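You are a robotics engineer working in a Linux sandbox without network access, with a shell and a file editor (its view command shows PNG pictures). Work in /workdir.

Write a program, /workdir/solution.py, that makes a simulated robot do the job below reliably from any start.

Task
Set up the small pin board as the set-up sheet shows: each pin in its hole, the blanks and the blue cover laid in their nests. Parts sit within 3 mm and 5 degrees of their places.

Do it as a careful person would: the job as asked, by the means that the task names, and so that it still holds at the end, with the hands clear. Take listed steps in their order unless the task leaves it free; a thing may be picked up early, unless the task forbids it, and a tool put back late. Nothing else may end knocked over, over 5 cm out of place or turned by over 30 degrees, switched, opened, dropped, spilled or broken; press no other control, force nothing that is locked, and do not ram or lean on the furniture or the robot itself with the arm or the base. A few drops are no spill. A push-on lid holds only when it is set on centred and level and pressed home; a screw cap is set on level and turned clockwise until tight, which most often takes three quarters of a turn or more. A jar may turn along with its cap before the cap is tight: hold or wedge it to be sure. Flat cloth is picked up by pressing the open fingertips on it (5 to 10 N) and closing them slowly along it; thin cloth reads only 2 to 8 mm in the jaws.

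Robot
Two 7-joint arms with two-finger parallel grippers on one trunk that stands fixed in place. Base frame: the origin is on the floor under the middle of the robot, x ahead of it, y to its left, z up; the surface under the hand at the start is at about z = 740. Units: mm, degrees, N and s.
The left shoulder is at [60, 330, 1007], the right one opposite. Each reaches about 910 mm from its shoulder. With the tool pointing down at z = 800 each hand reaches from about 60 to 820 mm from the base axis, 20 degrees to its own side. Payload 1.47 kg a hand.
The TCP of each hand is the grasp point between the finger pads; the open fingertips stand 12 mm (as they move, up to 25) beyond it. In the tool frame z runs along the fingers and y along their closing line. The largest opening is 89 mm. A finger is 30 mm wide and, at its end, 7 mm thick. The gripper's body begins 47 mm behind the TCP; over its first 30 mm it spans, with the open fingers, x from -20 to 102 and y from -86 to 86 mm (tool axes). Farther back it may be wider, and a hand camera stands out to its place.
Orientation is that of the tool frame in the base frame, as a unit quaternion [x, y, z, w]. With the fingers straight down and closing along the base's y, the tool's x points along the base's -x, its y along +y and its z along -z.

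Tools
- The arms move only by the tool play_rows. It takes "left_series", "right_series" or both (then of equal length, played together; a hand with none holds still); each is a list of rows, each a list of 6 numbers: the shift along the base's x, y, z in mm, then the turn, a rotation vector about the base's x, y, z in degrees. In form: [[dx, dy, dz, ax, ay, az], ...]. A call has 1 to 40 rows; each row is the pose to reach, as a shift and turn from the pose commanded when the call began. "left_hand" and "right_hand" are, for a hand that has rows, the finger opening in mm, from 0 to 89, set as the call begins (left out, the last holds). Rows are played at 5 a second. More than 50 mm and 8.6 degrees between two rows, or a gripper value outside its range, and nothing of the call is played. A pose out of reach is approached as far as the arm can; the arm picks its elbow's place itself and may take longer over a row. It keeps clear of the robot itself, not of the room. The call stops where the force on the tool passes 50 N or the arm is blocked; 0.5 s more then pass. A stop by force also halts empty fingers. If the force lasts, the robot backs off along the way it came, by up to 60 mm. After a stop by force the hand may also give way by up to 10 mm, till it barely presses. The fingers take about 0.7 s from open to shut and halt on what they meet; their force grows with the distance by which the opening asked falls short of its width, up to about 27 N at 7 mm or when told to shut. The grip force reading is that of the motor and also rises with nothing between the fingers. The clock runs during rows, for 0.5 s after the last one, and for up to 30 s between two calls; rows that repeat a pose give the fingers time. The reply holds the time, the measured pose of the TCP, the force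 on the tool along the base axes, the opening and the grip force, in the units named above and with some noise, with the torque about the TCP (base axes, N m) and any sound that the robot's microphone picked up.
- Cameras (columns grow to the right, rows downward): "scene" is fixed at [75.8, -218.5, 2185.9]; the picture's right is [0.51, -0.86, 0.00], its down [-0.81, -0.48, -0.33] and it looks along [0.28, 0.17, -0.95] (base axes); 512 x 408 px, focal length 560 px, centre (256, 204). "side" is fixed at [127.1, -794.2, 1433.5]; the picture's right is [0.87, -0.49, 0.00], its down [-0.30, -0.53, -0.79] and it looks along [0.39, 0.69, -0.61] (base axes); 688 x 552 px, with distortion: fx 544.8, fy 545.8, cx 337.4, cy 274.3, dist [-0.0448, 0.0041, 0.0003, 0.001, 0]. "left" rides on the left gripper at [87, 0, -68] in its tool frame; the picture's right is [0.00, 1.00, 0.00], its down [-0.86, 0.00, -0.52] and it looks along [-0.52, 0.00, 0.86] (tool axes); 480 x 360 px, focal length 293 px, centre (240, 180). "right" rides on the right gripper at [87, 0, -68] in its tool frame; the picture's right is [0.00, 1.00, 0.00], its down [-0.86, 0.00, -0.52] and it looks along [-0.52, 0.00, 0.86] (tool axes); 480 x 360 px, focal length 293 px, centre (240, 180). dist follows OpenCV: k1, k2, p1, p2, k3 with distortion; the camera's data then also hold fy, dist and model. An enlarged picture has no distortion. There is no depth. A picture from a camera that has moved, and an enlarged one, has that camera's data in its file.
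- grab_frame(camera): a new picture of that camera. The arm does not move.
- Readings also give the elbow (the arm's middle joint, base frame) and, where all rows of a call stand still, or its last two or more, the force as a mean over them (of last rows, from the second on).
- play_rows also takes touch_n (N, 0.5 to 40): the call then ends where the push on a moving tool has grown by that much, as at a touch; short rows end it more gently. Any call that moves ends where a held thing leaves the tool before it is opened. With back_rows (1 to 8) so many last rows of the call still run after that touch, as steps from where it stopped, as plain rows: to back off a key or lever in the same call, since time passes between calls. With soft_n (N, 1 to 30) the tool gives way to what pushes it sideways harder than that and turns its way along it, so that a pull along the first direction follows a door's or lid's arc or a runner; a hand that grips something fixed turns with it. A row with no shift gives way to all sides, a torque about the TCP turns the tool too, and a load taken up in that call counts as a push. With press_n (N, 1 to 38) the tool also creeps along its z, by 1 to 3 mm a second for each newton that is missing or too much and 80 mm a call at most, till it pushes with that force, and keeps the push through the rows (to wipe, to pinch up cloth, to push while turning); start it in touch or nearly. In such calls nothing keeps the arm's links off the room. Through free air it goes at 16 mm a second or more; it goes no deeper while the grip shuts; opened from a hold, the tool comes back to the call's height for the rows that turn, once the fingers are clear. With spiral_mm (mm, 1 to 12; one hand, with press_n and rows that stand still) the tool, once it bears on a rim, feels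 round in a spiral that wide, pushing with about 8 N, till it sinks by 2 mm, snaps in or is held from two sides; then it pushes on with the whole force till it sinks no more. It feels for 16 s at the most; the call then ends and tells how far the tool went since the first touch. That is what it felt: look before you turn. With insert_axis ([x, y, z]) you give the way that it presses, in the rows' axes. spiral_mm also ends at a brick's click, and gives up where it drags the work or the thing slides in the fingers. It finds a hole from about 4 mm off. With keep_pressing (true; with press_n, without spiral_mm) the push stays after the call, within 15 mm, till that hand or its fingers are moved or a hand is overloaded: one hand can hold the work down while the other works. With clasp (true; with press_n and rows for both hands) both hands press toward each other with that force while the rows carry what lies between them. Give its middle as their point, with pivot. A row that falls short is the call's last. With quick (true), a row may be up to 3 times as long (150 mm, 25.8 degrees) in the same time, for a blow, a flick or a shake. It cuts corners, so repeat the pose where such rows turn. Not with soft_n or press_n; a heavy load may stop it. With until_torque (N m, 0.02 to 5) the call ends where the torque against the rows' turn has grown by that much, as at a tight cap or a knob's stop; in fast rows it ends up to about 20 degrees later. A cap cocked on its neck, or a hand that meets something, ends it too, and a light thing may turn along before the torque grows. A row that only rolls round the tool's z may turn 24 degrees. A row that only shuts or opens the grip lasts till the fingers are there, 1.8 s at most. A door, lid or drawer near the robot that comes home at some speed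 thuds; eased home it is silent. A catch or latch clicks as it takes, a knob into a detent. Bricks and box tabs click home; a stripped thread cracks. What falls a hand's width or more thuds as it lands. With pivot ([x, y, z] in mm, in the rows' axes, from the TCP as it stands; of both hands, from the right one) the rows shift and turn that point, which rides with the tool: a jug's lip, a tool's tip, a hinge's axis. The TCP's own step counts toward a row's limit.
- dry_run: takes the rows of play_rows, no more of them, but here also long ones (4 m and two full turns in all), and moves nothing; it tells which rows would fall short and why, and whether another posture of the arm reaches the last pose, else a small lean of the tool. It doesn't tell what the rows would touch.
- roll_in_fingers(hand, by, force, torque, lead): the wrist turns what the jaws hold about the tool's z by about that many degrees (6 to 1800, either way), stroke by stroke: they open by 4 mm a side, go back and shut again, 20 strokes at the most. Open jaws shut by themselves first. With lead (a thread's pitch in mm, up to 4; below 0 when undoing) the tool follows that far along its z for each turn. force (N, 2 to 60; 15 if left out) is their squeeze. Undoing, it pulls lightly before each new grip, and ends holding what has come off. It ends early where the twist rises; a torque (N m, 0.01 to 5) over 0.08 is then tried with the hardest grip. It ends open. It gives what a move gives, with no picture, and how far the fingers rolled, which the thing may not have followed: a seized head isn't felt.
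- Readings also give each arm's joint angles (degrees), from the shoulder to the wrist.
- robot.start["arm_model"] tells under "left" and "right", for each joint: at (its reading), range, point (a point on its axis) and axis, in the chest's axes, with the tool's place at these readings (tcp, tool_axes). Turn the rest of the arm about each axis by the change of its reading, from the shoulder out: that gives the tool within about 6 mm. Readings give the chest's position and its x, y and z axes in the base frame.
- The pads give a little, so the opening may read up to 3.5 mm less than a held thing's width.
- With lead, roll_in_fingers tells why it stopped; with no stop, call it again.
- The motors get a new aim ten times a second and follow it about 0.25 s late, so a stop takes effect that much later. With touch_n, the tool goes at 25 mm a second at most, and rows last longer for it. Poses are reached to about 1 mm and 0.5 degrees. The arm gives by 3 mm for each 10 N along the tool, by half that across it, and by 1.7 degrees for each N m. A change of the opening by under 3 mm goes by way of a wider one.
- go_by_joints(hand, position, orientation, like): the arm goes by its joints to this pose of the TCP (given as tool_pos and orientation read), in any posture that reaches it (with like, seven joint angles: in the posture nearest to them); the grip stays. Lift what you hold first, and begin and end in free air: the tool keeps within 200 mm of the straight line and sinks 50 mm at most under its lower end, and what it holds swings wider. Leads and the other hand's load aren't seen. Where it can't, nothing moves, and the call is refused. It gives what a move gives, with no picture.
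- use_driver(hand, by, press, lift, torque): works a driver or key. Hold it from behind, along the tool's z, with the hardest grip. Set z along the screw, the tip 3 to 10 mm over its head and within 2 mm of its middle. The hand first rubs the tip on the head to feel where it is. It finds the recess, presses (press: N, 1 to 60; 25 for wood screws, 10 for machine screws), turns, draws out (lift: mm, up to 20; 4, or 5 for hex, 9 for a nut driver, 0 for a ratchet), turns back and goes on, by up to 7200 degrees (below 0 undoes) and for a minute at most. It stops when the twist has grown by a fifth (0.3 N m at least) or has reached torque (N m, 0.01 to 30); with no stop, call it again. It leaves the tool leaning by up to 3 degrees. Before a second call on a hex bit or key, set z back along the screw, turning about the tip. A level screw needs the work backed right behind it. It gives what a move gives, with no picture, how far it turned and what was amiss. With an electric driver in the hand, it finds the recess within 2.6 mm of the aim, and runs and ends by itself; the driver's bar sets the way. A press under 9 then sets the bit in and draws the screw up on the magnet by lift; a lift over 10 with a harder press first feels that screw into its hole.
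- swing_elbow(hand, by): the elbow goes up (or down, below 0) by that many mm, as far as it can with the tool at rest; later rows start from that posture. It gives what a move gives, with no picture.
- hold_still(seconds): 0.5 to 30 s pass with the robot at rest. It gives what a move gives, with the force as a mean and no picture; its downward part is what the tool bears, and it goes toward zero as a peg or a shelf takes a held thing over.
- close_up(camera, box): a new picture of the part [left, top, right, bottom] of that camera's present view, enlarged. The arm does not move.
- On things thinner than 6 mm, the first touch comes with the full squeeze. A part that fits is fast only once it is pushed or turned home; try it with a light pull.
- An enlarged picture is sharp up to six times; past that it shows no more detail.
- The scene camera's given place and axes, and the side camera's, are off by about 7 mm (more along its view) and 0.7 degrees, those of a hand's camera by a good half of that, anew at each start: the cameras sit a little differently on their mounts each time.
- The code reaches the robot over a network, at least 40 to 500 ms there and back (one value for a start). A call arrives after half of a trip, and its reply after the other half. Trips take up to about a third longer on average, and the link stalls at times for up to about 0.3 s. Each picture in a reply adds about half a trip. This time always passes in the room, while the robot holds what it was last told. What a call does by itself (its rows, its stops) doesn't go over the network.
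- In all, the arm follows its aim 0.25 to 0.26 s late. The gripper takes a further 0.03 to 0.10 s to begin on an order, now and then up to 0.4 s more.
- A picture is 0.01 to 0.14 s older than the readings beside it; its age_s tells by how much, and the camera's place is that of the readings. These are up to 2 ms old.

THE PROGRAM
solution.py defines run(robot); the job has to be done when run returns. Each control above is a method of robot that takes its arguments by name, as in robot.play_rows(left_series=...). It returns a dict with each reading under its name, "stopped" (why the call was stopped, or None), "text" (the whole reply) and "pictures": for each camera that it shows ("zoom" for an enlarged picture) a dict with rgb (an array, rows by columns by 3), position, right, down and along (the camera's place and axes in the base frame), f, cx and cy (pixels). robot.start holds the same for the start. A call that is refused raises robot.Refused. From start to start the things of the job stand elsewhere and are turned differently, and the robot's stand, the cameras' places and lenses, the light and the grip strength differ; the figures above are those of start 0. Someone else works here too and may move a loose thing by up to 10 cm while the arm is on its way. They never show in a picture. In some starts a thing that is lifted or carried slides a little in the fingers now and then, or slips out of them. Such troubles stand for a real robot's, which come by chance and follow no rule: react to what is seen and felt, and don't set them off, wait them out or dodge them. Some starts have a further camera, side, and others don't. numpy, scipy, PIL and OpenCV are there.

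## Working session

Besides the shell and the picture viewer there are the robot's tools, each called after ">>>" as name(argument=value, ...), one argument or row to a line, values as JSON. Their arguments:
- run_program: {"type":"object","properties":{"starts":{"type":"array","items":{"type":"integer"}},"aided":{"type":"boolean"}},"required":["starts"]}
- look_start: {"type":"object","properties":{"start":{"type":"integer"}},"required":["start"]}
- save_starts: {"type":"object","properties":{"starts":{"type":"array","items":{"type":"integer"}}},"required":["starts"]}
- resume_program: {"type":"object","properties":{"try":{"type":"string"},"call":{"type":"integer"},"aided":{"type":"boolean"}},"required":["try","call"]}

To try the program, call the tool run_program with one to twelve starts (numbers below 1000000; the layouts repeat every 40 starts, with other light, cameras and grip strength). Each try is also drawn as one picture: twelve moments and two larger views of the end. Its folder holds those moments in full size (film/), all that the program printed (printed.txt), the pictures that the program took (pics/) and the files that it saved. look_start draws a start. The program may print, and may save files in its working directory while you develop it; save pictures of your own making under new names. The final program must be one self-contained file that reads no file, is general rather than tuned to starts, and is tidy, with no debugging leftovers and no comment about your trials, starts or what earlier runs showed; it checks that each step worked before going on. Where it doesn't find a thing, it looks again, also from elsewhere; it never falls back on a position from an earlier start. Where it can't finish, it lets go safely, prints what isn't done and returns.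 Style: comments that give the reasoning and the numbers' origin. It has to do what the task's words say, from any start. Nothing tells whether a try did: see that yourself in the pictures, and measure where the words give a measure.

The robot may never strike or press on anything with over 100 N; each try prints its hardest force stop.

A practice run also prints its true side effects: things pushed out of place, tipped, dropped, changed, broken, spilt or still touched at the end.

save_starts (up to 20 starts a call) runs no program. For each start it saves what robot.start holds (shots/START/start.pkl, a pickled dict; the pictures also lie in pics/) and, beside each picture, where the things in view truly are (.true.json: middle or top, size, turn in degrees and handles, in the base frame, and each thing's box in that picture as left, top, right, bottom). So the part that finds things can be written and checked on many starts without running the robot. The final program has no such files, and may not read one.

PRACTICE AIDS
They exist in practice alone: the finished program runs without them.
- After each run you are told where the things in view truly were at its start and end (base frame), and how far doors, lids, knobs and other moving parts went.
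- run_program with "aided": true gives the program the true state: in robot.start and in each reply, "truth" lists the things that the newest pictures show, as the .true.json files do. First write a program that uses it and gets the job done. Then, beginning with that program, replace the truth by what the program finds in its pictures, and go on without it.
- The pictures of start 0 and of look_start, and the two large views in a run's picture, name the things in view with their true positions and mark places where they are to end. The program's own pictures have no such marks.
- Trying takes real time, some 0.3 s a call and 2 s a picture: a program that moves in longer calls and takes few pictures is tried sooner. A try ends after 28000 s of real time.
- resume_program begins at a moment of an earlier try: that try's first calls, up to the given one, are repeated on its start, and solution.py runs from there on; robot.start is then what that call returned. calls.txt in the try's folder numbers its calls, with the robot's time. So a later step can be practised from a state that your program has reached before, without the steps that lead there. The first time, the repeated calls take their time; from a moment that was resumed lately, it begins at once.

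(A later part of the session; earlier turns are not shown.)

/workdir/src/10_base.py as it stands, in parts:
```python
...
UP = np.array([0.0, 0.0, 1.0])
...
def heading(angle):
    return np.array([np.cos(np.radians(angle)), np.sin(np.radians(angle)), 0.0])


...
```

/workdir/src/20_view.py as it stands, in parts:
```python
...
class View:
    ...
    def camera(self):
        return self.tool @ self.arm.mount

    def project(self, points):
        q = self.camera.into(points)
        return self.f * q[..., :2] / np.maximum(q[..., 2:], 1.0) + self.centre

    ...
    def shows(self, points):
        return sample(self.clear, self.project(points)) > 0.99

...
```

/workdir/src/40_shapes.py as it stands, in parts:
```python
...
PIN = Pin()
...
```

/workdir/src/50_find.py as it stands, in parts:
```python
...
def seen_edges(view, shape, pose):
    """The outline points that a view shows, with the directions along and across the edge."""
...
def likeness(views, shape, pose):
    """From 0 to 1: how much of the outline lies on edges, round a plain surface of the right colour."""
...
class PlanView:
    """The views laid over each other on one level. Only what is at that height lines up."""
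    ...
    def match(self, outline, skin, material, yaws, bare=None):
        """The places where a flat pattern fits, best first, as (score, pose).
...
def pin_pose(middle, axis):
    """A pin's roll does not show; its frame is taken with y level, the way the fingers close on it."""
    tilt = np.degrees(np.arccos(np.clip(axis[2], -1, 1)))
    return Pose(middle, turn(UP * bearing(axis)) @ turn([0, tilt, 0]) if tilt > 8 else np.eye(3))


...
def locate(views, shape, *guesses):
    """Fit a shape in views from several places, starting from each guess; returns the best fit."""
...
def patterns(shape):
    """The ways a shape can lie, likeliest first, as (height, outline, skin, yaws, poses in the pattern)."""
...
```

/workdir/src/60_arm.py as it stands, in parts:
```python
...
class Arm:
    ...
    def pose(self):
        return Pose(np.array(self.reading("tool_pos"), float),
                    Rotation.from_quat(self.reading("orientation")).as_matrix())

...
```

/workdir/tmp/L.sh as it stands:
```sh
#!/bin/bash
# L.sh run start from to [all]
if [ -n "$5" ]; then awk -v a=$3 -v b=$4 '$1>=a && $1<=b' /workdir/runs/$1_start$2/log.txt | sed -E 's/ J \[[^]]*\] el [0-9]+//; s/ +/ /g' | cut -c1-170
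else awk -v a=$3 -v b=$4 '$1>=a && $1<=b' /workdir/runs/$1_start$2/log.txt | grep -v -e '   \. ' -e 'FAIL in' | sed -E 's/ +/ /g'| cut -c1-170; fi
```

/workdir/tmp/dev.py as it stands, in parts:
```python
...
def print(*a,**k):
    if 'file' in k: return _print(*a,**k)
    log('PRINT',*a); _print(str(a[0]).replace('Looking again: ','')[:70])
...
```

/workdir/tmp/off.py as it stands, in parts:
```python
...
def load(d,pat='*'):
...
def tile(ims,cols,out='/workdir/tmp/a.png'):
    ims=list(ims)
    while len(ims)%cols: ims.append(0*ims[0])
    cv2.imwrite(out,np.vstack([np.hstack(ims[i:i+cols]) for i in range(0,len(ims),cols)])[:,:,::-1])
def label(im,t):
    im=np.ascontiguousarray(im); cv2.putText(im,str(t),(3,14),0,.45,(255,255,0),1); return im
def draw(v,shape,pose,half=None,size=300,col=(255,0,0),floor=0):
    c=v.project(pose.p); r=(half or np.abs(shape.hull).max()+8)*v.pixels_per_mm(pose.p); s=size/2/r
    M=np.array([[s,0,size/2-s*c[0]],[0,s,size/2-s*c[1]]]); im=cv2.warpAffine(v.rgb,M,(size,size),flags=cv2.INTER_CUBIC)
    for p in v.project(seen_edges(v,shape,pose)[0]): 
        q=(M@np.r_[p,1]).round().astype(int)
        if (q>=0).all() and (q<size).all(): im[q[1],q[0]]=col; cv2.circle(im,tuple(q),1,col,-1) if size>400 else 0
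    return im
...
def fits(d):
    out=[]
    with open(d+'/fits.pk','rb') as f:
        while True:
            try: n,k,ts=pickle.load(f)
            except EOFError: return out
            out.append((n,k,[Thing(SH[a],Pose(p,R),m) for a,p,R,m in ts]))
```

```bash
cd /workdir && tmp/L.sh 010 3 540 1300
```

```text
552 held v 72 m 0.66 slid [-0.3 -0. 0.8] [ 0. -0.3 -0. ] err [ 0.3 0.2 -0.4] tilt 90/90
562 inspect v 73 pin [425.7 -82.2 768. ] tilt 90 yaw -90 m 0.47 moved [ 0.5 -1.5 0. ] err [-0.3 -2.2 0. ] tilt 90/90
562 MOVE pin [425.7 -82.2 768. ] tilt 90 yaw -90 m 0.47 -> pin in J2 right cost 3.8 op 34.0 tilts 60 30 camz 0.9
568 inspect v 74 pin [425.7 -79.8 768. ] tilt 90 yaw -90 m 0.68 moved [0. 2.4 0. ] err [-0.3 0.2 0. ] tilt 90/90
587 held v 75 m 0.79 slid [-0.2 0. 0. ] [ 0.1 -0.8 -0.1] err [-0.3 -0.5 -0.6] tilt 1/0
596 PRINT Looking again: stopped in row 2 (right hand): the force on the tool passed its limit at 52 N (the readings are from after the stop); the commanded pose is now t
641 STOCK v 76 91 17 9 real 851
641 + pin [ 360.9 -127.8 777.5] tilt 0 yaw 0 m 0.62 err [-0.1 0.2 -0.5] tilt 0/0
649 MOVE strip blank [ 441.3 -330.3 762. ] tilt 0 yaw 96 m 0.95 -> strip blank right cost 2.8 op 66 tilts 0 0 camz 0.0
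652 inspect v 92 strip blank [ 441.2 -330.7 762. ] tilt 0 yaw 96 m 0.97 moved [-0.1 -0.5 0. ] err [ 0.2 -0.7 1. ] tilt 0/0
672 held v 93 m 0.85 slid [-0.3 0.2 0.3] [-0.3 0. 0.2] err [-0.1 0.4 1.4] tilt 0/1
689 held v 94 m 0.85 slid [ 0.1 -0. -0.1] [-0.3 0.1 0. ] err [0.5 0.1 1.2] tilt 0/1
700 inspect v 95 strip blank [488.8 91.8 762. ] tilt 0 yaw -90 m 0.89 moved [-0.2 -0.2 0. ] err [-0.2 -0.2 1. ] tilt 0/0
700 MOVE strip blank [ 282.4 -347.6 762. ] tilt 0 yaw 96 m 0.95 -> second strip blank right cost 5.1 op 66 tilts 0 0 camz 0.0
705 inspect v 96 strip blank [ 282.3 -348.3 762. ] tilt 0 yaw 96 m 0.96 moved [-0.1 -0.8 0. ] err [ 0.3 -0.3 1. ] tilt 0/0
718 PRINT Looking again: stopped in row 11 (right hand): the held thing left the tool; the commanded pose is now the measured one
762 STOCK v 97 112 17 9 real 1004
762 + strip blank [ 328. -238.8 756.2] tilt 9 yaw 69 m 0.79 err [ 0. -0.8 1.2] tilt 9/8
770 MOVE strip blank [ 328. -238.8 756.2] tilt 9 yaw 69 m 0.79 -> second strip blank right cost 3.6 op 66 tilts 9 0 camz 0.1
776 inspect v 114 strip blank [ 327.8 -238.4 755.5] tilt 8 yaw 68 m 0.94 moved [-0.2 0.4 -0.8] err [-0.2 -0.4 0.5] tilt 8/8
792 held v 115 m 0.80 slid [ 0.4 0.2 -0.1] [-0.2 -0.2 0.2] err [0.8 0.2 0.8] tilt 0/1
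805 held v 116 m 0.81 slid [-0.1 0. -0.5] [-0.2 0.6 0.1] err [0. 0.2 1.3] tilt 1/1
821 inspect v 117 strip blank [488.2 92.1 764. ] tilt 0 yaw -90 m 0.75 moved [-0.9 0.1 0. ] err [0.2 0.1 1. ] tilt 0/0
821 MOVE notched blank [ 520.6 -321.7 762. ] tilt 0 yaw -84 m 0.92 -> notched blank right cost 1.7 op 66 tilts 0 0 camz 0.0
826 inspect v 118 notched blank [ 521. -322. 762.] tilt 0 yaw -84 m 0.94 moved [ 0.4 -0.2 0. ] err [0. 0. 1.] tilt 0/0
838 held v 119 m 0.79 slid [0.1 0.1 0.2] [-0.1 -0.3 0. ] err [-0.2 -0.6 -0. ] tilt 0/0
849 held v 120 m 0.82 slid [0. 0. 0.1] [-0.1 0. 0.1] err [0.4 0.7 0.6] tilt 0/0
858 inspect v 121 notched blank [489. -92.1 762. ] tilt 0 yaw -90 m 0.88 moved [-0.1 -0.1 0. ] err [ 0. -0.1 1. ] tilt 0/0
858 MOVE notched blank [ 362. -338.9 762. ] tilt 0 yaw -84 m 0.94 -> second notched blank right cost 3.2 op 66 tilts 0 0 camz 0.0
862 inspect v 122 notched blank [ 362.1 -339.1 762. ] tilt 0 yaw -84 m 0.94 moved [ 0.1 -0.2 0. ] err [ 0.1 -0.1 1. ] tilt 0/0
875 held v 123 m 0.82 slid [-0.5 0.1 -0.4] [-0.2 -0. -0.1] err [ 0.6 -0.2 0.5] tilt 0/1
888 held v 124 m 0.77 slid [ 0.1 -0. -0. ] [-0.3 0. 0.1] err [-0.5 0.2 0.6] tilt 0/1
897 inspect v 125 notched blank [488. -92.1 764. ] tilt 0 yaw -90 m 0.62 moved [-1.1 -0.1 0. ] err [-0. -0.1 1. ] tilt 0/0
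903 MOVE pierced blank [564. 357.3 762. ] tilt 0 yaw 87 m 0.87 -> pierced blank left cost 0.7 op 66 tilts 0 0 camz 0.0
909 inspect v 126 pierced blank [564. 356.8 762. ] tilt 0 yaw 86 m 0.91 moved [ 0. -0.5 0. ] err [-0. -0.2 1. ] tilt 0/0
924 held v 127 m 0.85 slid [ 0. -0.1 -0.3] [ 0.3 -0.1 -0.1] err [ 0.2 -0. 1.4] tilt 0/1
940 inspect v 128 pierced blank [361.6 -80.6 762. ] tilt 0 yaw -90 m 0.81 moved [ 0.5 -0.5 0. ] err [-0.4 -0.6 1. ] tilt 0/0
940 MOVE blue cover [451.8 484.7 758. ] tilt 0 yaw 86 m 0.87 -> blue cover left cost 1.6 op 66 tilts 0 0 camz 0.0
946 inspect v 129 blue cover [452.1 484.7 758. ] tilt 0 yaw 86 m 0.94 moved [ 0.3 -0. 0. ] 
961 held v 130 m 0.86 slid [-1.5 -0. 3. ] [ 0.1 0.3 -0. ] 
972 held v 131 m 0.88 slid [ 0.1 -0.1 -0.1] [-0. 0. 0.] 
983 inspect v 132 blue cover [361.2 96. 778. ] tilt 0 yaw -90 m 0.86 moved [ 0.1 -0.9 0. ] 
990 STOCK v 133 134 17 9 real 1277
990 + strip blank [486.2 92.2 765. ] tilt 6 yaw -90 m 0.88 err [-1.8 0.2 2. ] tilt 6/0
990 - strip blank [488.8 91.8 762. ] tilt 0 yaw -90 m 0.89
990 MOVE strip blank [486.2 92.2 765. ] tilt 6 yaw -90 m 0.88 -> second strip blank left cost 4.6 op 66 tilts 6 0 camz -0.0
998 inspect v 136 strip blank [486.9 92.6 762. ] tilt 0 yaw -92 m 0.57 moved [ 0.7 0.4 -3. ] err [-0.1 0.6 1. ] tilt 0/0
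1009 PRINT Looking again: the fingers missed the strip blank
1060 STOCK v 137 152 17 9 real 1361
1060 MOVE strip blank [486.9 92.6 762. ] tilt 0 yaw -92 m 0.57 -> second strip blank right cost 7.2 op 66 tilts 0 0 camz 0.0
1068 inspect v 153 strip blank [487.8 90.7 762. ] tilt 0 yaw -90 m 0.69 moved [ 0.9 -1.8 0. ] err [-0.2 -1.3 -1. ] tilt 0/0
1081 held v 154 m 0.81 slid [-0. 0.1 -3. ] [ 0. -0.2 0.1] err [-0.3 -0.6 0.7] tilt 0/0
1092 held v 155 m 0.81 slid [ 0.6 -0.3 -1.2] [-0.1 0.8 -0.1] err [0. 0.3 1.8] tilt 1/0
1107 inspect v 156 strip blank [489. 92. 764.] tilt 0 yaw -90 m 0.64 moved [-0.1 0. 0. ] err [-0. 0. 1.] tilt 0/0
1113 STOCK v 157 158 17 9 real 1423
1113 + strip blank [487.3 90. 767.8] tilt 1 yaw -89 m 0.66 err [-1.7 -2. 4.8] tilt 1/0
1113 + strip blank [487.5 90. 767.5] tilt 2 yaw -89 m 0.67 err [-1.5 -2. 4.5] tilt 2/0
1113 - strip blank [488.2 92.1 764. ] tilt 0 yaw -90 m 0.75
1113 - strip blank [489. 92. 764.] tilt 0 yaw -90 m 0.64
1113 MOVE strip blank [487.5 90. 767.5] tilt 2 yaw -89 m 0.67 -> strip blank right cost 9.8 op 66 tilts 2 0 camz 0.0
1121 PRINT Looking again: the strip blank is not where it was
1169 STOCK v 161 176 17 9 real 1494
1169 + strip blank [487.1 92. 762. ] tilt 0 yaw 92 m 0.60 err [-1.9 0. -1. ] tilt 0/0
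1169 MOVE strip blank [487.3 90. 767.8] tilt 1 yaw -89 m 0.66 -> second strip blank left cost 9.7 op 66 tilts 1 0 camz -0.0
1181 inspect v 178 strip blank [487.6 89.5 767.6] tilt 3 yaw -90 m 0.66 moved [ 0.2 -0.6 -0.2] err [-1.4 -2.5 4.6] tilt 3/0
1191 held v 179 m 0.82 slid [-2.7 -0.2 5.5] [ 0.3 -0.8 -0.1] err [0.6 0.5 1.2] tilt 1/3
1204 held v 180 m 0.84 slid [ 0.1 0.1 -0.2] [0.4 0. 0.1] err [0.1 0.5 1.6] tilt 0/2
1217 inspect v 181 strip blank [488.4 91.8 764. ] tilt 0 yaw -90 m 0.68 moved [-0.7 -0.2 0. ] err [ 0.4 -0.2 1. ] tilt 0/0
1224 STOCK v 182 183 17 9 real 1556
1224 + notched blank [486.7 -92.4 764.1] tilt 9 yaw -90 m 0.74 err [-1.3 -0.4 1.1] tilt 9/0
1224 - notched blank [489. -92.1 762. ] tilt 0 yaw -90 m 0.88
1224 MOVE notched blank [486.7 -92.4 764.1] tilt 9 yaw -90 m 0.74 -> second notched blank left cost 8.3 op 66 tilts 9 0 camz -0.0
1232 inspect v 185 notched blank [489. -91.7 762. ] tilt 0 yaw -90 m 0.86 moved [ 2.2 0.7 -2.1] err [ 1. 0.3 -1. ] tilt 0/0
1243 PRINT Looking again: the fingers missed the notched blank
1252 PRINT The board is set up.
1252 END real 1584 cpu 95 pics 185 board 425.11 -0.03 760.0 -89.98
```

```bash
cd /workdir && tmp/L.sh 010 3 587 600 a; echo; tmp/L.sh 010 3 672 700 a; echo; tmp/L.sh 010 3 792 821 a;  echo; tmp/L.sh 010 6 700 1230; tmp/L.sh 010 4 530 600;  tmp/L.sh 010 5 270 330
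```

```text
587 . r 3 {'touch_n': 6} [ 371.5 -111.6 838.9] op 15.4 F [-0.3 0.3 -0.5] 
587 held v 75 m 0.79 slid [-0.2 0. 0. ] [ 0.1 -0.8 -0.1] err [-0.3 -0.5 -0.6] tilt 1/0
588 . r 2 {} [ 373. -109.3 826.2] op 0.1 F [0.3 2.3 3. ] 
590 . r 2 {} [ 371.8 -110.3 825.4] op 0.1 F [ 1.9 1.8 16. ] 
590 . r 2 {} [ 372.2 -109.5 825.4] op 0.1 F [ 1.6 2.9 21.6] 
592 . r 2 {} [ 372.1 -109.7 825.4] op 0.1 F [ 2.5 3.6 25.5] 
593 . r 2 {} [ 372.2 -109.6 825.4] op 0.1 F [ 3.8 5.5 31.4] 
594 . r 2 {} [ 372.1 -109.6 825.4] op 0.1 F [ 4. 5.7 37.2] 
595 . r 2 {} [ 372.2 -109.5 825.2] op 0.1 F [ 3.3 7.3 44.4] 
596 . r 2 {} [ 372.6 -109.7 826.4] op 0.1 F [0. 1.2 4.2] stopped in row 2 (right hand): the force on the tool passed its limit at 52 N (the reading
596 FAIL in transfer stopped in row 2 (right hand): the force on the tool passed its limit at 52 N (the readings are from after the stop); the commanded pose is now the m
596 FAIL in advance stopped in row 2 (right hand): the force on the tool passed its limit at 52 N (the readings are from after the stop); the commanded pose is now the me
596 PRINT Looking again: stopped in row 2 (right hand): the force on the tool passed its limit at 52 N (the readings are from after the stop); the commanded pose is now t
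597 . r 3 {'right_hand': 10.1} [ 373.6 -110. 826.5] op 10.0 F [1.5 0.4 3.5] 
598 . r 3 {} [ 372.3 -110.2 848.3] op 10.0 F [-0.1 0.3 -0.4] 

672 . r 6 {} [485.8 90.7 847.8] op 47.7 F [0.1 0.6 0.1] 
672 held v 93 m 0.85 slid [-0.3 0.2 0.3] [-0.3 0. 0.2] err [-0.1 0.4 1.4] tilt 0/1
673 . r 2 {} [485.9 90.9 831.2] op 47.7 F [ 0.3 -0.3 -0.1] 
674 . r 2 {} [487.2 89.8 831.1] op 47.7 F [0. 0.8 0.5] 
675 . r 2 {} [486. 90.7 831.4] op 47.7 F [ 0.2 0.2 -1.2] 
676 . r 2 {} [487. 89.4 832.3] op 47.7 F [ 0. 0. -0.6] 
677 . r 2 {} [486. 90.6 831.1] op 47.7 F [ 0.6 0.5 -0.5] 
678 . r 2 {} [487.3 90.4 831.8] op 47.7 F [-0.6 -0.4 -0.7] 
679 . r 2 {} [486.3 89.8 831. ] op 47.7 F [ 0.4 -0.3 -1. ] 
680 . r 2 {} [486.5 90. 831.3] op 47.7 F [ 0. -0.3 -0.5] 
688 . r 38 {'press_n': 4} [486.4 90.4 783.5] op 47.7 F [-0.6 -2. 3.4] 
689 . r 2 {} [486.5 90.4 783.6] op 47.7 F [0.8 0.3 0.5] 
689 held v 94 m 0.85 slid [ 0.1 -0. -0.1] [-0.3 0.1 0. ] err [0.5 0.1 1.2] tilt 0/1
690 . r 2 {} [488.2 91.8 786. ] op 47.7 F [ 0.1 0.3 -0.6] 
692 . r 2 {} [488.7 91.9 786.2] op 47.7 F [-1.1 0.2 0.2] 
693 . r 2 {} [488.7 91.6 786. ] op 47.7 F [-0.2 0.3 0.6] 
695 . r 7 {'press_n': 3} [488.7 91.9 783.5] op 47.7 F [-0.7 -2. 2.6] 
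696 . r 3 {'right_hand': 58.0} [488.4 91.7 782.1] op 58.6 F [ 0.4 -0.7 0.7] 
698 . r 5 {} [488.8 91.9 845. ] op 58.6 F [1.2 0.2 0.4] 
699 . r 2 {} [488. 91.7 844.4] op 58.6 F [-0.4 -0.4 -0.1] 
700 . r 3 {'right_hand': 80.0} [488. 91.7 844.5] op 80.4 F [ 0.1 -0.5 -0.4] 
700 inspect v 95 strip blank [488.8 91.8 762. ] tilt 0 yaw -90 m 0.89 moved [-0.2 -0.2 0. ] err [-0.2 -0.2 1. ] tilt 0/0
700 MOVE strip blank [ 282.4 -347.6 762. ] tilt 0 yaw 96 m 0.95 -> second strip blank right cost 5.1 op 66 tilts 0 0 camz 0.0

792 . r 19 {} [486.6 89.7 849.5] op 47.8 F [-0.4 0.3 -0.4] 
792 held v 115 m 0.80 slid [ 0.4 0.2 -0.1] [-0.2 -0.2 0.2] err [0.8 0.2 0.8] tilt 0/1
793 . r 2 {} [485.9 89.9 833.3] op 47.8 F [-0.1 0.3 -0.6] 
794 . r 2 {} [486.4 90. 832.4] op 47.8 F [-0.1 -0.4 0.3] 
795 . r 2 {} [487.2 89. 832.2] op 47.8 F [ 0.2 0. -1.1] 
796 . r 2 {} [486.4 89.7 833.2] op 47.8 F [0. 0.6 0.7] 
804 . r 36 {'press_n': 4} [487. 89.9 785. ] op 47.8 F [ 0.2 -0.7 2.7] 
805 . r 2 {} [485.9 89.8 785.6] op 47.8 F [-0.2 -0.2 0.7] 
805 held v 116 m 0.81 slid [-0.1 0. -0.5] [-0.2 0.6 0.1] err [0. 0.2 1.3] tilt 1/1
806 . r 2 {} [489.7 90.9 785.5] op 47.8 F [ 0.8 0.3 -0.1] 
807 . r 2 {} [487.8 91.4 785.7] op 47.8 F [ 0.6 0. -0.1] 
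808 . r 2 {} [489.1 91.9 785.8] op 47.8 F [-0.2 0.8 -0.3] 
809 . r 2 {} [488.3 91.4 786.6] op 47.8 F [-0.1 -0.8 -1.4] 
810 . r 2 {} [489.2 91.5 786.1] op 47.8 F [0. 0.2 0.8] 
811 . r 2 {} [488.3 91.1 785.9] op 47.8 F [-0.6 0.1 -0.8] 
812 . r 2 {} [489.4 91.4 785.8] op 47.8 F [ 0.1 0.6 -0.4] 
813 . r 2 {} [488.6 91.8 786. ] op 47.8 F [-0.1 0. 0.9] 
815 . r 7 {'press_n': 3} [488.9 92.1 784.1] op 47.8 F [-0.8 -0.9 3. ] 
817 . r 3 {'right_hand': 58.0} [488.4 91.7 782.2] op 58.3 F [0. 0.3 0.7] 
818 . r 5 {} [489. 90.8 845.8] op 58.3 F [ 0.5 -0.3 -0.1] 
820 . r 2 {} [487.9 92.5 844.7] op 58.3 F [-0.4 -0.3 -0.4] 
821 . r 3 {'right_hand': 80.0} [488. 92.4 844.7] op 80.4 F [ 0. 0.6 -0.8] 
821 inspect v 117 strip blank [488.2 92.1 764. ] tilt 0 yaw -90 m 0.75 moved [-0.9 0.1 0. ] err [0.2 0.1 1. ] tilt 0/0
821 MOVE notched blank [ 520.6 -321.7 762. ] tilt 0 yaw -84 m 0.92 -> notched blank right cost 1.7 op 66 tilts 0 0 camz 0.0

710 inspect v 81 strip blank [588. -8.1 764. ] tilt 0 yaw -90 m 0.72 moved [-1.1 0.1 0. ] err [-0. -0.1 1. ] tilt 0/0
710 MOVE notched blank [ 483.3 -444.2 762. ] tilt 0 yaw -107 m 0.94 -> notched blank right cost 1.7 op 66 tilts 0 0 camz 0.0
715 inspect v 82 notched blank [ 483.2 -444. 762. ] tilt 0 yaw -107 m 0.94 moved [-0.1 0.2 0. ] err [0.2 0. 1. ] tilt 0/0
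728 held v 83 m 0.71 slid [-0.8 -0.1 -0.6] [-0.2 -0. -0.1] err [0.1 0.5 0.6] tilt 0/0
742 held v 84 m 0.81 slid [-0.1 0. 0.1] [-0.1 -0. 0. ] err [ 0.4 -0.7 0.7] tilt 0/0
759 inspect v 85 notched blank [ 588.6 -192. 762. ] tilt 0 yaw -90 m 0.88 moved [-0.4 0.1 0. ] err [-0.4 -0. 1. ] tilt 0/0
759 MOVE notched blank [ 636.4 -490.2 762. ] tilt 0 yaw -107 m 0.94 -> second notched blank right cost 3.2 op 66 tilts 0 0 camz 0.0
763 inspect v 86 notched blank [ 636.5 -490.1 762. ] tilt 0 yaw -107 m 0.94 moved [0.1 0.1 0. ] err [-0.5 -0.1 1. ] tilt 0/0
777 held v 87 m 0.80 slid [-0.2 -0.2 0.7] [ 0.4 -0.3 0.2] err [ 0.3 -0.4 -0.1] tilt 1/1
790 held v 88 m 0.81 slid [ 0. 0.1 -0.1] [ 0.3 0. -0. ] err [-0.6 -0.4 1. ] tilt 1/1
803 inspect v 89 notched blank [ 588.8 -192. 764. ] tilt 0 yaw -90 m 0.74 moved [-0.2 0.1 0. ] err [-0.2 -0. 1. ] tilt 0/0
810 MOVE pierced blank [637.3 189.4 762. ] tilt 0 yaw 87 m 0.86 -> pierced blank left cost 0.5 op 66 tilts 0 0 camz 0.0
816 inspect v 90 pierced blank [637.5 189.1 762. ] tilt 0 yaw 87 m 0.91 moved [ 0.2 -0.3 0. ] err [0.5 0.1 1. ] tilt 0/0
832 held v 91 m 0.84 slid [-0.4 0. -0.6] [ 0.1 -0.2 -0.1] err [ 0.5 -0.9 1.1] tilt 0/1
849 inspect v 92 pierced blank [ 461.4 -180.5 762. ] tilt 0 yaw -90 m 0.81 moved [ 0.4 -0.4 0. ] err [ 0.4 -0.5 1. ] tilt 0/0
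849 MOVE blue cover [548.7 216.1 758. ] tilt 0 yaw 100 m 0.80 -> blue cover left cost 0.8 op 66 tilts 0 0 camz 0.0
855 inspect v 93 blue cover [548.6 215.8 758. ] tilt 0 yaw 100 m 0.93 moved [-0.2 -0.3 0. ] 
868 PRINT Looking again: stopped in row 7 (left hand): the held thing left the tool; the commanded pose is now the measured one
916 STOCK v 94 109 17 9 real 1119
916 + blue cover [546.2 216.1 758. ] tilt 0 yaw 110 m 0.84 
926 MOVE blue cover [546.2 216.1 758. ] tilt 0 yaw 110 m 0.84 -> blue cover left cost 1.3 op 66 tilts 0 0 camz 0.0
931 inspect v 110 blue cover [546.6 216.2 758. ] tilt 0 yaw 110 m 0.93 moved [0.4 0.1 0. ] 
947 held v 111 m 0.87 slid [-0.3 0.1 0.2] [-0. -0.1 0.1] 
958 held v 112 m 0.89 slid [ 0.1 -0. -0.2] [-0. 0.1 -0. ] 
969 inspect v 113 blue cover [461.4 -4.2 778. ] tilt 0 yaw -90 m 0.85 moved [ 0.3 -1.1 0. ] 
976 STOCK v 114 115 17 9 real 1188
976 + notched blank [ 586.3 -191.5 766.2] tilt 12 yaw -90 m 0.72 err [-2.7 0.5 3.2] tilt 12/0
976 - notched blank [ 588.6 -192. 762. ] tilt 0 yaw -90 m 0.88
983 MOVE notched blank [ 586.3 -191.5 766.2] tilt 12 yaw -90 m 0.72 -> second notched blank right cost 8.8 op 66 tilts 12 0 camz 0.0
990 inspect v 117 notched blank [ 589.3 -193.3 762. ] tilt 0 yaw -90 m 0.65 moved [ 3. -1.8 -4.2] err [ 0.3 -1.3 -1. ] tilt 0/0
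1003 PRINT Looking again: the fingers missed the notched blank
1053 STOCK v 118 133 17 9 real 1293
1053 + notched blank [ 584.4 -196.3 762. ] tilt 0 yaw -96 m 0.80 err [-0.6 -1.3 -1. ] tilt 0/0
1053 + notched blank [ 584.4 -196. 765.1] tilt 1 yaw -96 m 0.74 err [-0.6 -1. 2.1] tilt 1/0
1053 - notched blank [ 589.3 -193.3 762. ] tilt 0 yaw -90 m 0.65
1053 - notched blank [ 588.8 -192. 764. ] tilt 0 yaw -90 m 0.74
1082 SHOVE notched blank [ 584.4 -196. 765.1] tilt 1 yaw -96 m 0.74 right [ -3.5 -31.8 0. ] [ -3.5 -31.8 0. ]
1088 inspect v 135 notched blank [ 585.1 -195.9 762. ] tilt 0 yaw -96 m 0.72 moved [ 0.7 0.1 -3.1] err [ 0.1 -0.9 -1. ] tilt 0/0
1113 inspect v 136 notched blank [ 580.1 -228.3 762. ] tilt 0 yaw -96 m 0.87 moved [-1.5 -0.6 0. ] err [ 0.1 -0.3 -1. ] tilt 0/0
1113 PRINT Looking again: no way found to place the notched blank
1163 STOCK v 137 152 17 9 real 1403
1163 PRINT Looking again: no way found to place the notched blank
1213 STOCK v 153 168 17 9 real 1459
1213 PRINT Looking again: no way found to place the notched blank
1222 PRINT Not done: notched blank, second notched blank
1222 END real 1468 cpu 94 pics 168 board 525.05 -100.15 760.0 -90.01
532 PRINT Looking again: stopped in row 29 (left hand): the held thing left the tool; the commanded pose is now the measured one
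585 STOCK v 55 70 17 9 real 765
585 + pin [ 745.7 -354.5 761.5] tilt 50 yaw 105 m 0.57 err [124.7 -76.5 -16.5] tilt 50/0
585 PRINT Looking again: no way found to place the pin in J2
270 PRINT Looking again: stopped in row 11 (right hand): the held thing left the tool; the commanded pose is now the measured one
317 STOCK v 37 52 17 9 real 485
317 + pin [586.6 249.9 748. ] tilt 90 yaw 92 m 0.46 err [ 37.6 93.9 -23. ] tilt 90/0
```

```bash
cd /workdir && cat > tmp/V.py <<'E'
# V.py run start size cols n... : pictures with the fits made in them
exec(open('/workdir/tmp/off.py').read())
run,s,size,cols=sys.argv[1:5]; d=f'/workdir/runs/{run}_start{s}'; F=fits(d); ims=[]
for n in map(int,sys.argv[5:]):
    v=load(d,f'v{n:03d}')[f'v{n:03d}']; im=v.rgb.copy(); k=int(size)/480; im=cv2.resize(im,None,fx=k,fy=k,interpolation=cv2.INTER_CUBIC if k>1 else cv2.INTER_AREA)
    for m,kind,ts in F:
        if m==n and kind in('held','inspect'):
            for p in v.project(seen_edges(v,ts[0].shape,ts[0].pose)[0]):
                q=((p+.5)*k-.5).round().astype(int)
                if 0<=q[0]<im.shape[1] and 0<=q[1]<im.shape[0]: im[q[1],q[0]]=(255,0,0)
    ims.append(label(im,n))
tile(ims,int(cols))
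E
python3 tmp/V.py 010 3 480 3 94 95 117 125 133 134
```

```text
(no output)
```

View /workdir/tmp/a.png

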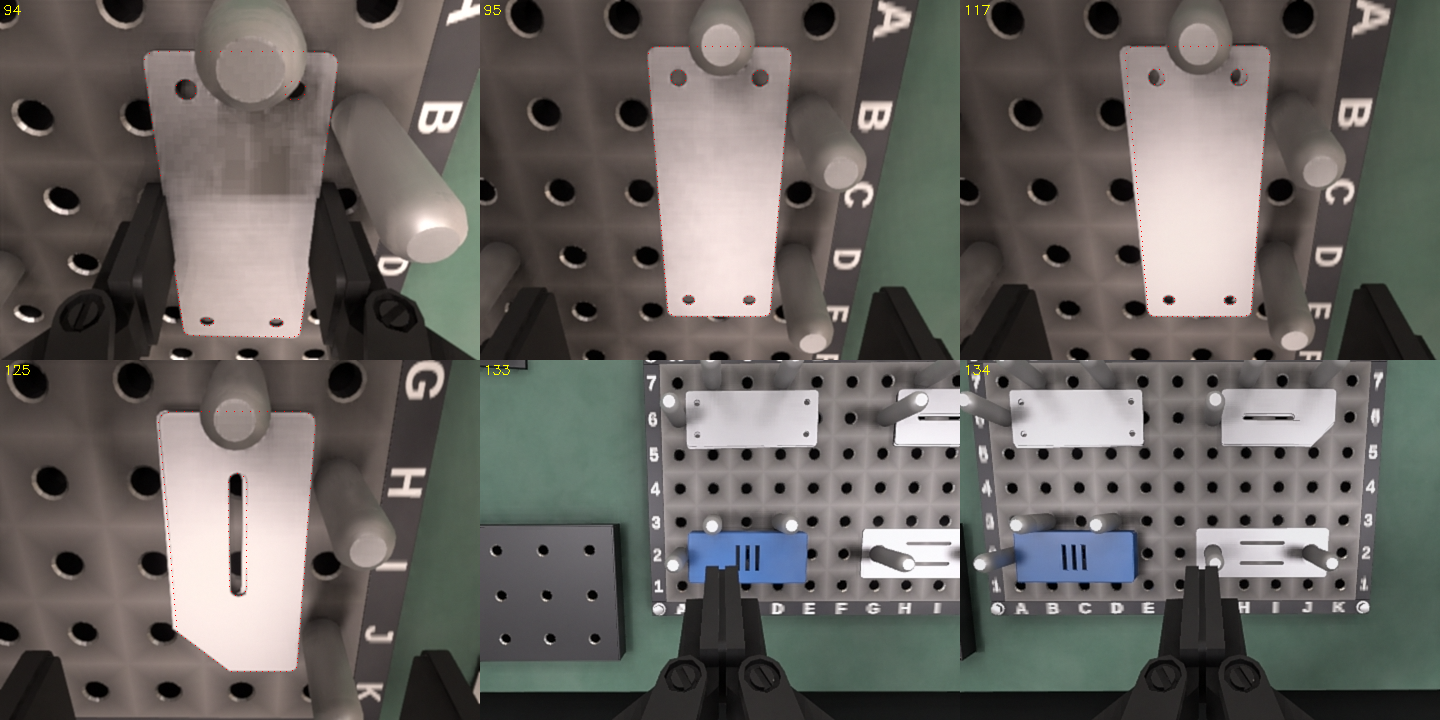

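```bash
cd /workdir
cat > tmp/t12.py <<'E'
exec(open('/workdir/tmp/off.py').read())
ims=[]
for s,a,c,g in ((4,55,(442,-138,791.5),[UP]),(5,37,(461,-47,768),[heading(y) for y in range(0,360,20)]),(3,56,None,None)):
    if c is None: continue
    d=f'/workdir/runs/010_start{s}'; V=load(d,'v0[0-9][0-9]'); S=[V[f'v{i:03d}'] for i in range(a,a+16)]
    t=locate(S,PIN,*[pin_pose(np.array(c,float),x) for x in g]); print(s,t.pose.p,t.pose.tilt,t.pose.yaw,t.merit)
    for z,outline,skin,yaws,poses in patterns(PIN):
        m=list(PlanView(S,z).match(outline,skin,PIN.material,yaws)); print(z,[(i,round(sc,2),p.p[:2],round(p.yaw)) for i,(sc,p) in enumerate(m) if np.linalg.norm(p.p[:2]-c[:2])<20][:2])
    vs=sorted([v for v in S if v.shows(t.pose.p[None])[0]],key=lambda v:np.linalg.norm(v.camera.p-c))
    row=[label(draw(v,PIN,t.pose,size=240,half=70),f'{likeness([v],PIN,t.pose):.2f}') for v in vs[:5]]; ims+=row+[0*row[0]]*(5-len(row))
tile(ims,5)
E
python3 tmp/t12.py
```

```text
4 [ 442.39 -138.36  791.5 ] 0.0 -0.28548517811218305 0.6132671467389078
798.0 [(69, 0.33, array([ 445., -139.]), 0), (857, 0.12, array([ 460., -133.]), 0)]
804.0 [(32, 0.39, array([ 443.5, -142. ]), 0), (216, 0.23, array([ 425.5, -136. ]), 0)]
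748.0 [(554, 0.17, array([ 437.5, -137.5]), 110), (555, 0.17, array([ 445. , -134.5]), 90)]
768.0 [(390, 0.25, array([ 443.5, -139. ]), -80), (520, 0.18, array([ 454., -133.]), -60)]
818.0 [(1, 0.62, array([ 442., -139.]), 0), (46, 0.34, array([ 452.5, -151. ]), 0)]
758.0 [(534, 0.24, array([ 440.5, -142. ]), 110), (674, 0.21, array([ 452.5, -137.5]), 30)]
5 [460.59 -47.28 768.  ] 89.99999999999999 102.03738515524459 0.4480418252200415
798.0 [(482, 0.18, array([469., -31.]), 0), (586, 0.17, array([454., -58.]), 0)]
804.0 [(584, 0.17, array([457., -58.]), 0), (806, 0.14, array([443.5, -41.5]), 0)]
748.0 [(305, 0.28, array([464.5, -62.5]), -70), (354, 0.27, array([461.5, -49. ]), 90)]
768.0 [(76, 0.46, array([461.5, -49. ]), 100)]
818.0 [(346, 0.21, array([467.5, -41.5]), 0)]
758.0 [(169, 0.37, array([463., -58.]), -70), (220, 0.35, array([458.5, -43. ]), 90)]
```

View /workdir/tmp/a.png

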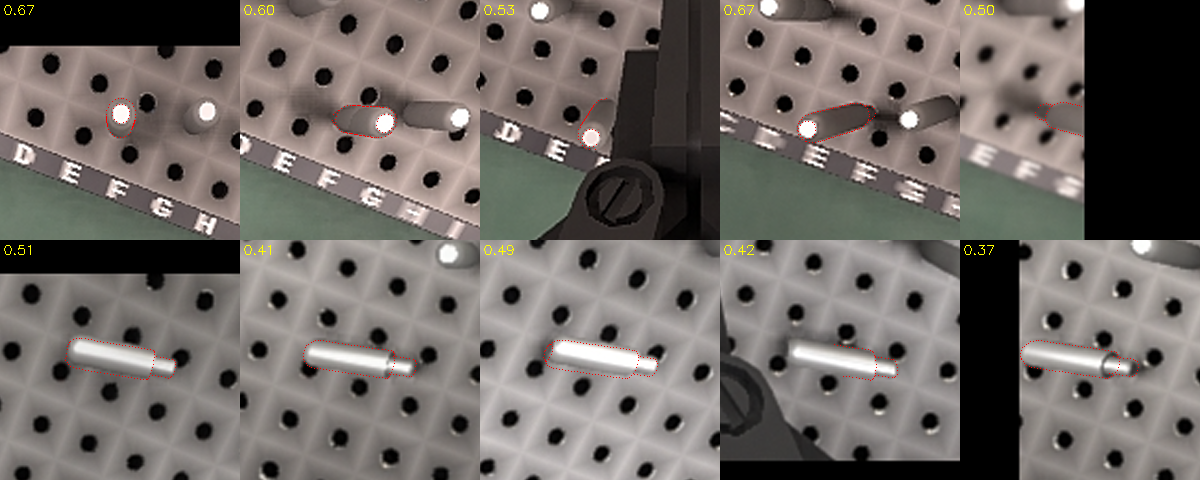

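```bash
cd /workdir && tmp/L.sh 010 3 1003 1009 a | head -7; echo; tmp/L.sh 010 3 1072 1080 a; echo; tmp/L.sh 010 6 997 1003 a | head -7; echo;  awk '$1>=1280 && $1<=1300' runs/009_start0/log.txt | sed -E 's/ J \[[^]]*\] el [0-9]+//; s/ +/ /g' | cut -c1-150 | tail -9;  tmp/L.sh 010 6 1092 1110 a
```

```text
1003 . l 3 {'touch_n': 6} [489.2 177.8 805.5] op 65.8 F [-0.1 -0.9 0.1] 
1004 . l 3 {'touch_n': 6} [489.5 177.4 784.6] op 65.8 F [-0.3 0.4 0.3] 
1007 . l 10 {'press_n': 2} [489.8 177.2 779.6] op 65.8 F [-0.6 0.6 2.8] 
1009 . l 3 {'left_hand': 0.0} [489.5 176.7 785.3] op 15.3 F [-4.7 -0.2 14.4] 
1009 FAIL in transfer the fingers missed the strip blank
1009 FAIL in advance the fingers missed the strip blank
1009 PRINT Looking again: the fingers missed the strip blank

1072 . r 3 {'touch_n': 6} [487.6 90.8 805.8] op 65.7 F [ 1.4 -0.7 0. ] 
1074 . r 3 {'touch_n': 6} [488. 90.3 785. ] op 65.7 F [ 0.2 0.2 -0.1] 
1077 . r 10 {'press_n': 2} [488.6 90.9 779.9] op 65.7 F [ 2.4 -0.1 2.8] 
1078 . r 3 {'right_hand': 0.0} [488.1 91.7 783.4] op 47.5 F [0.2 0.1 8.4] 
1080 . r 6 {} [487.6 90.6 848.3] op 47.5 F [ 0.5 -0.5 -0.2] 

997 . r 2 {} [ 589.4 -126.4 783.6] op 66.1 F [ 0.6 -0.8 1.5] 
1000 . r 10 {'press_n': 2} [ 589.5 -126.5 779.7] op 66.5 F [-0.8 0.3 3.7] 
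1003 . r 3 {'right_hand': 0.0} [ 589.5 -125.2 785.2] op 15.6 F [-5. -0.3 12.1] 
1003 FAIL in transfer the fingers missed the notched blank
1003 FAIL in advance the fingers missed the notched blank
1003 PRINT Looking again: the fingers missed the notched blank

1283 MOVE strip blank [ 533.2 -232.8 762. ] tilt 0 yaw 163 m 0.81 -> strip blank right cost 6.5 op 59.0 tilts 0 0 camz 0.0
1289 . r 15 {'right_hand': 80.0} [ 532.9 -234.9 843.6] op 80.1 F [ 0.3 -0.3 0. ] 
1289 inspect v 136 strip blank [ 532.9 -232.6 762. ] tilt 0 yaw 163 m 0.84 moved [-0.3 0.2 0. ] err [-0.1 0.4 -1. ] tilt 0/2
1291 . r 2 {'right_hand': 59.0} [ 533. -232.6 845.1] op 58.7 F [-0.1 0.8 -0.3] 
1292 . r 3 {'touch_n': 6} [ 532.6 -233. 828.7] op 58.7 F [ 0.4 0.5 -0.7] 
1294 . r 3 {'touch_n': 6} [ 532.5 -232.3 806.6] op 58.7 F [0.3 0. 0.7] 
1296 . r 3 {'touch_n': 6} [ 533.3 -233.5 784.6] op 58.7 F [-1.1 0.2 -0.4] 
1298 . r 2 {} [ 533. -231.4 785. ] op 58.7 F [ 0.2 0.2 -0.5] 
1299 . r 2 {} [ 532.5 -232.9 784.9] op 58.7 F [-0.1 0.4 -0.7] 
1093 . r 3 {'touch_n': 6} [ 584.1 -196.8 816.3] op 0.0 F [ 0. -0.1 0.4] 
1094 . r 3 {'touch_n': 6} [ 584.8 -195.1 796.1] op 0.0 F [0.2 0.1 0.4] 
1096 . r 2 {} [ 585.5 -196.3 796.4] op 0.0 F [0. 0.4 0. ] 
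1097 . r 2 {} [ 584.8 -196.7 795. ] op 0.0 F [-0.5 -0.6 -0.4] 
1098 . r 2 {} [ 584.1 -196.2 795.4] op 0.0 F [-0.6 -0.9 -0.1] 
1099 . r 2 {} [ 585.5 -196.5 795.2] op 0.0 F [-0.6 0.7 -1.2] 
1100 . r 2 {} [ 584.7 -196.1 795.6] op 0.0 F [-0.6 -0.2 0.3] 
1101 . r 2 {} [ 584.5 -196.2 796.6] op 0.0 F [ 0.6 0.8 -0.2] 
1102 . r 2 {} [ 585.3 -195.5 795.2] op 0.0 F [-0.1 0.7 -0.4] 
1103 . r 2 {} [ 585.4 -195.5 795.3] op 0.0 F [ 0.2 -1.1 -0.2] 
1106 . r 8 {'press_n': 5} [ 585.7 -195.6 788.1] op 0.0 F [-1.6 -0.2 4.9] 
1108 . r 10 {'press_n': 5} [ 583.2 -226. 788.4] op 0.0 F [0.8 0.8 3.5] 
1110 . r 5 {} [ 582.6 -228.9 841.2] op 0.0 F [0.3 0.8 0.2] 
```

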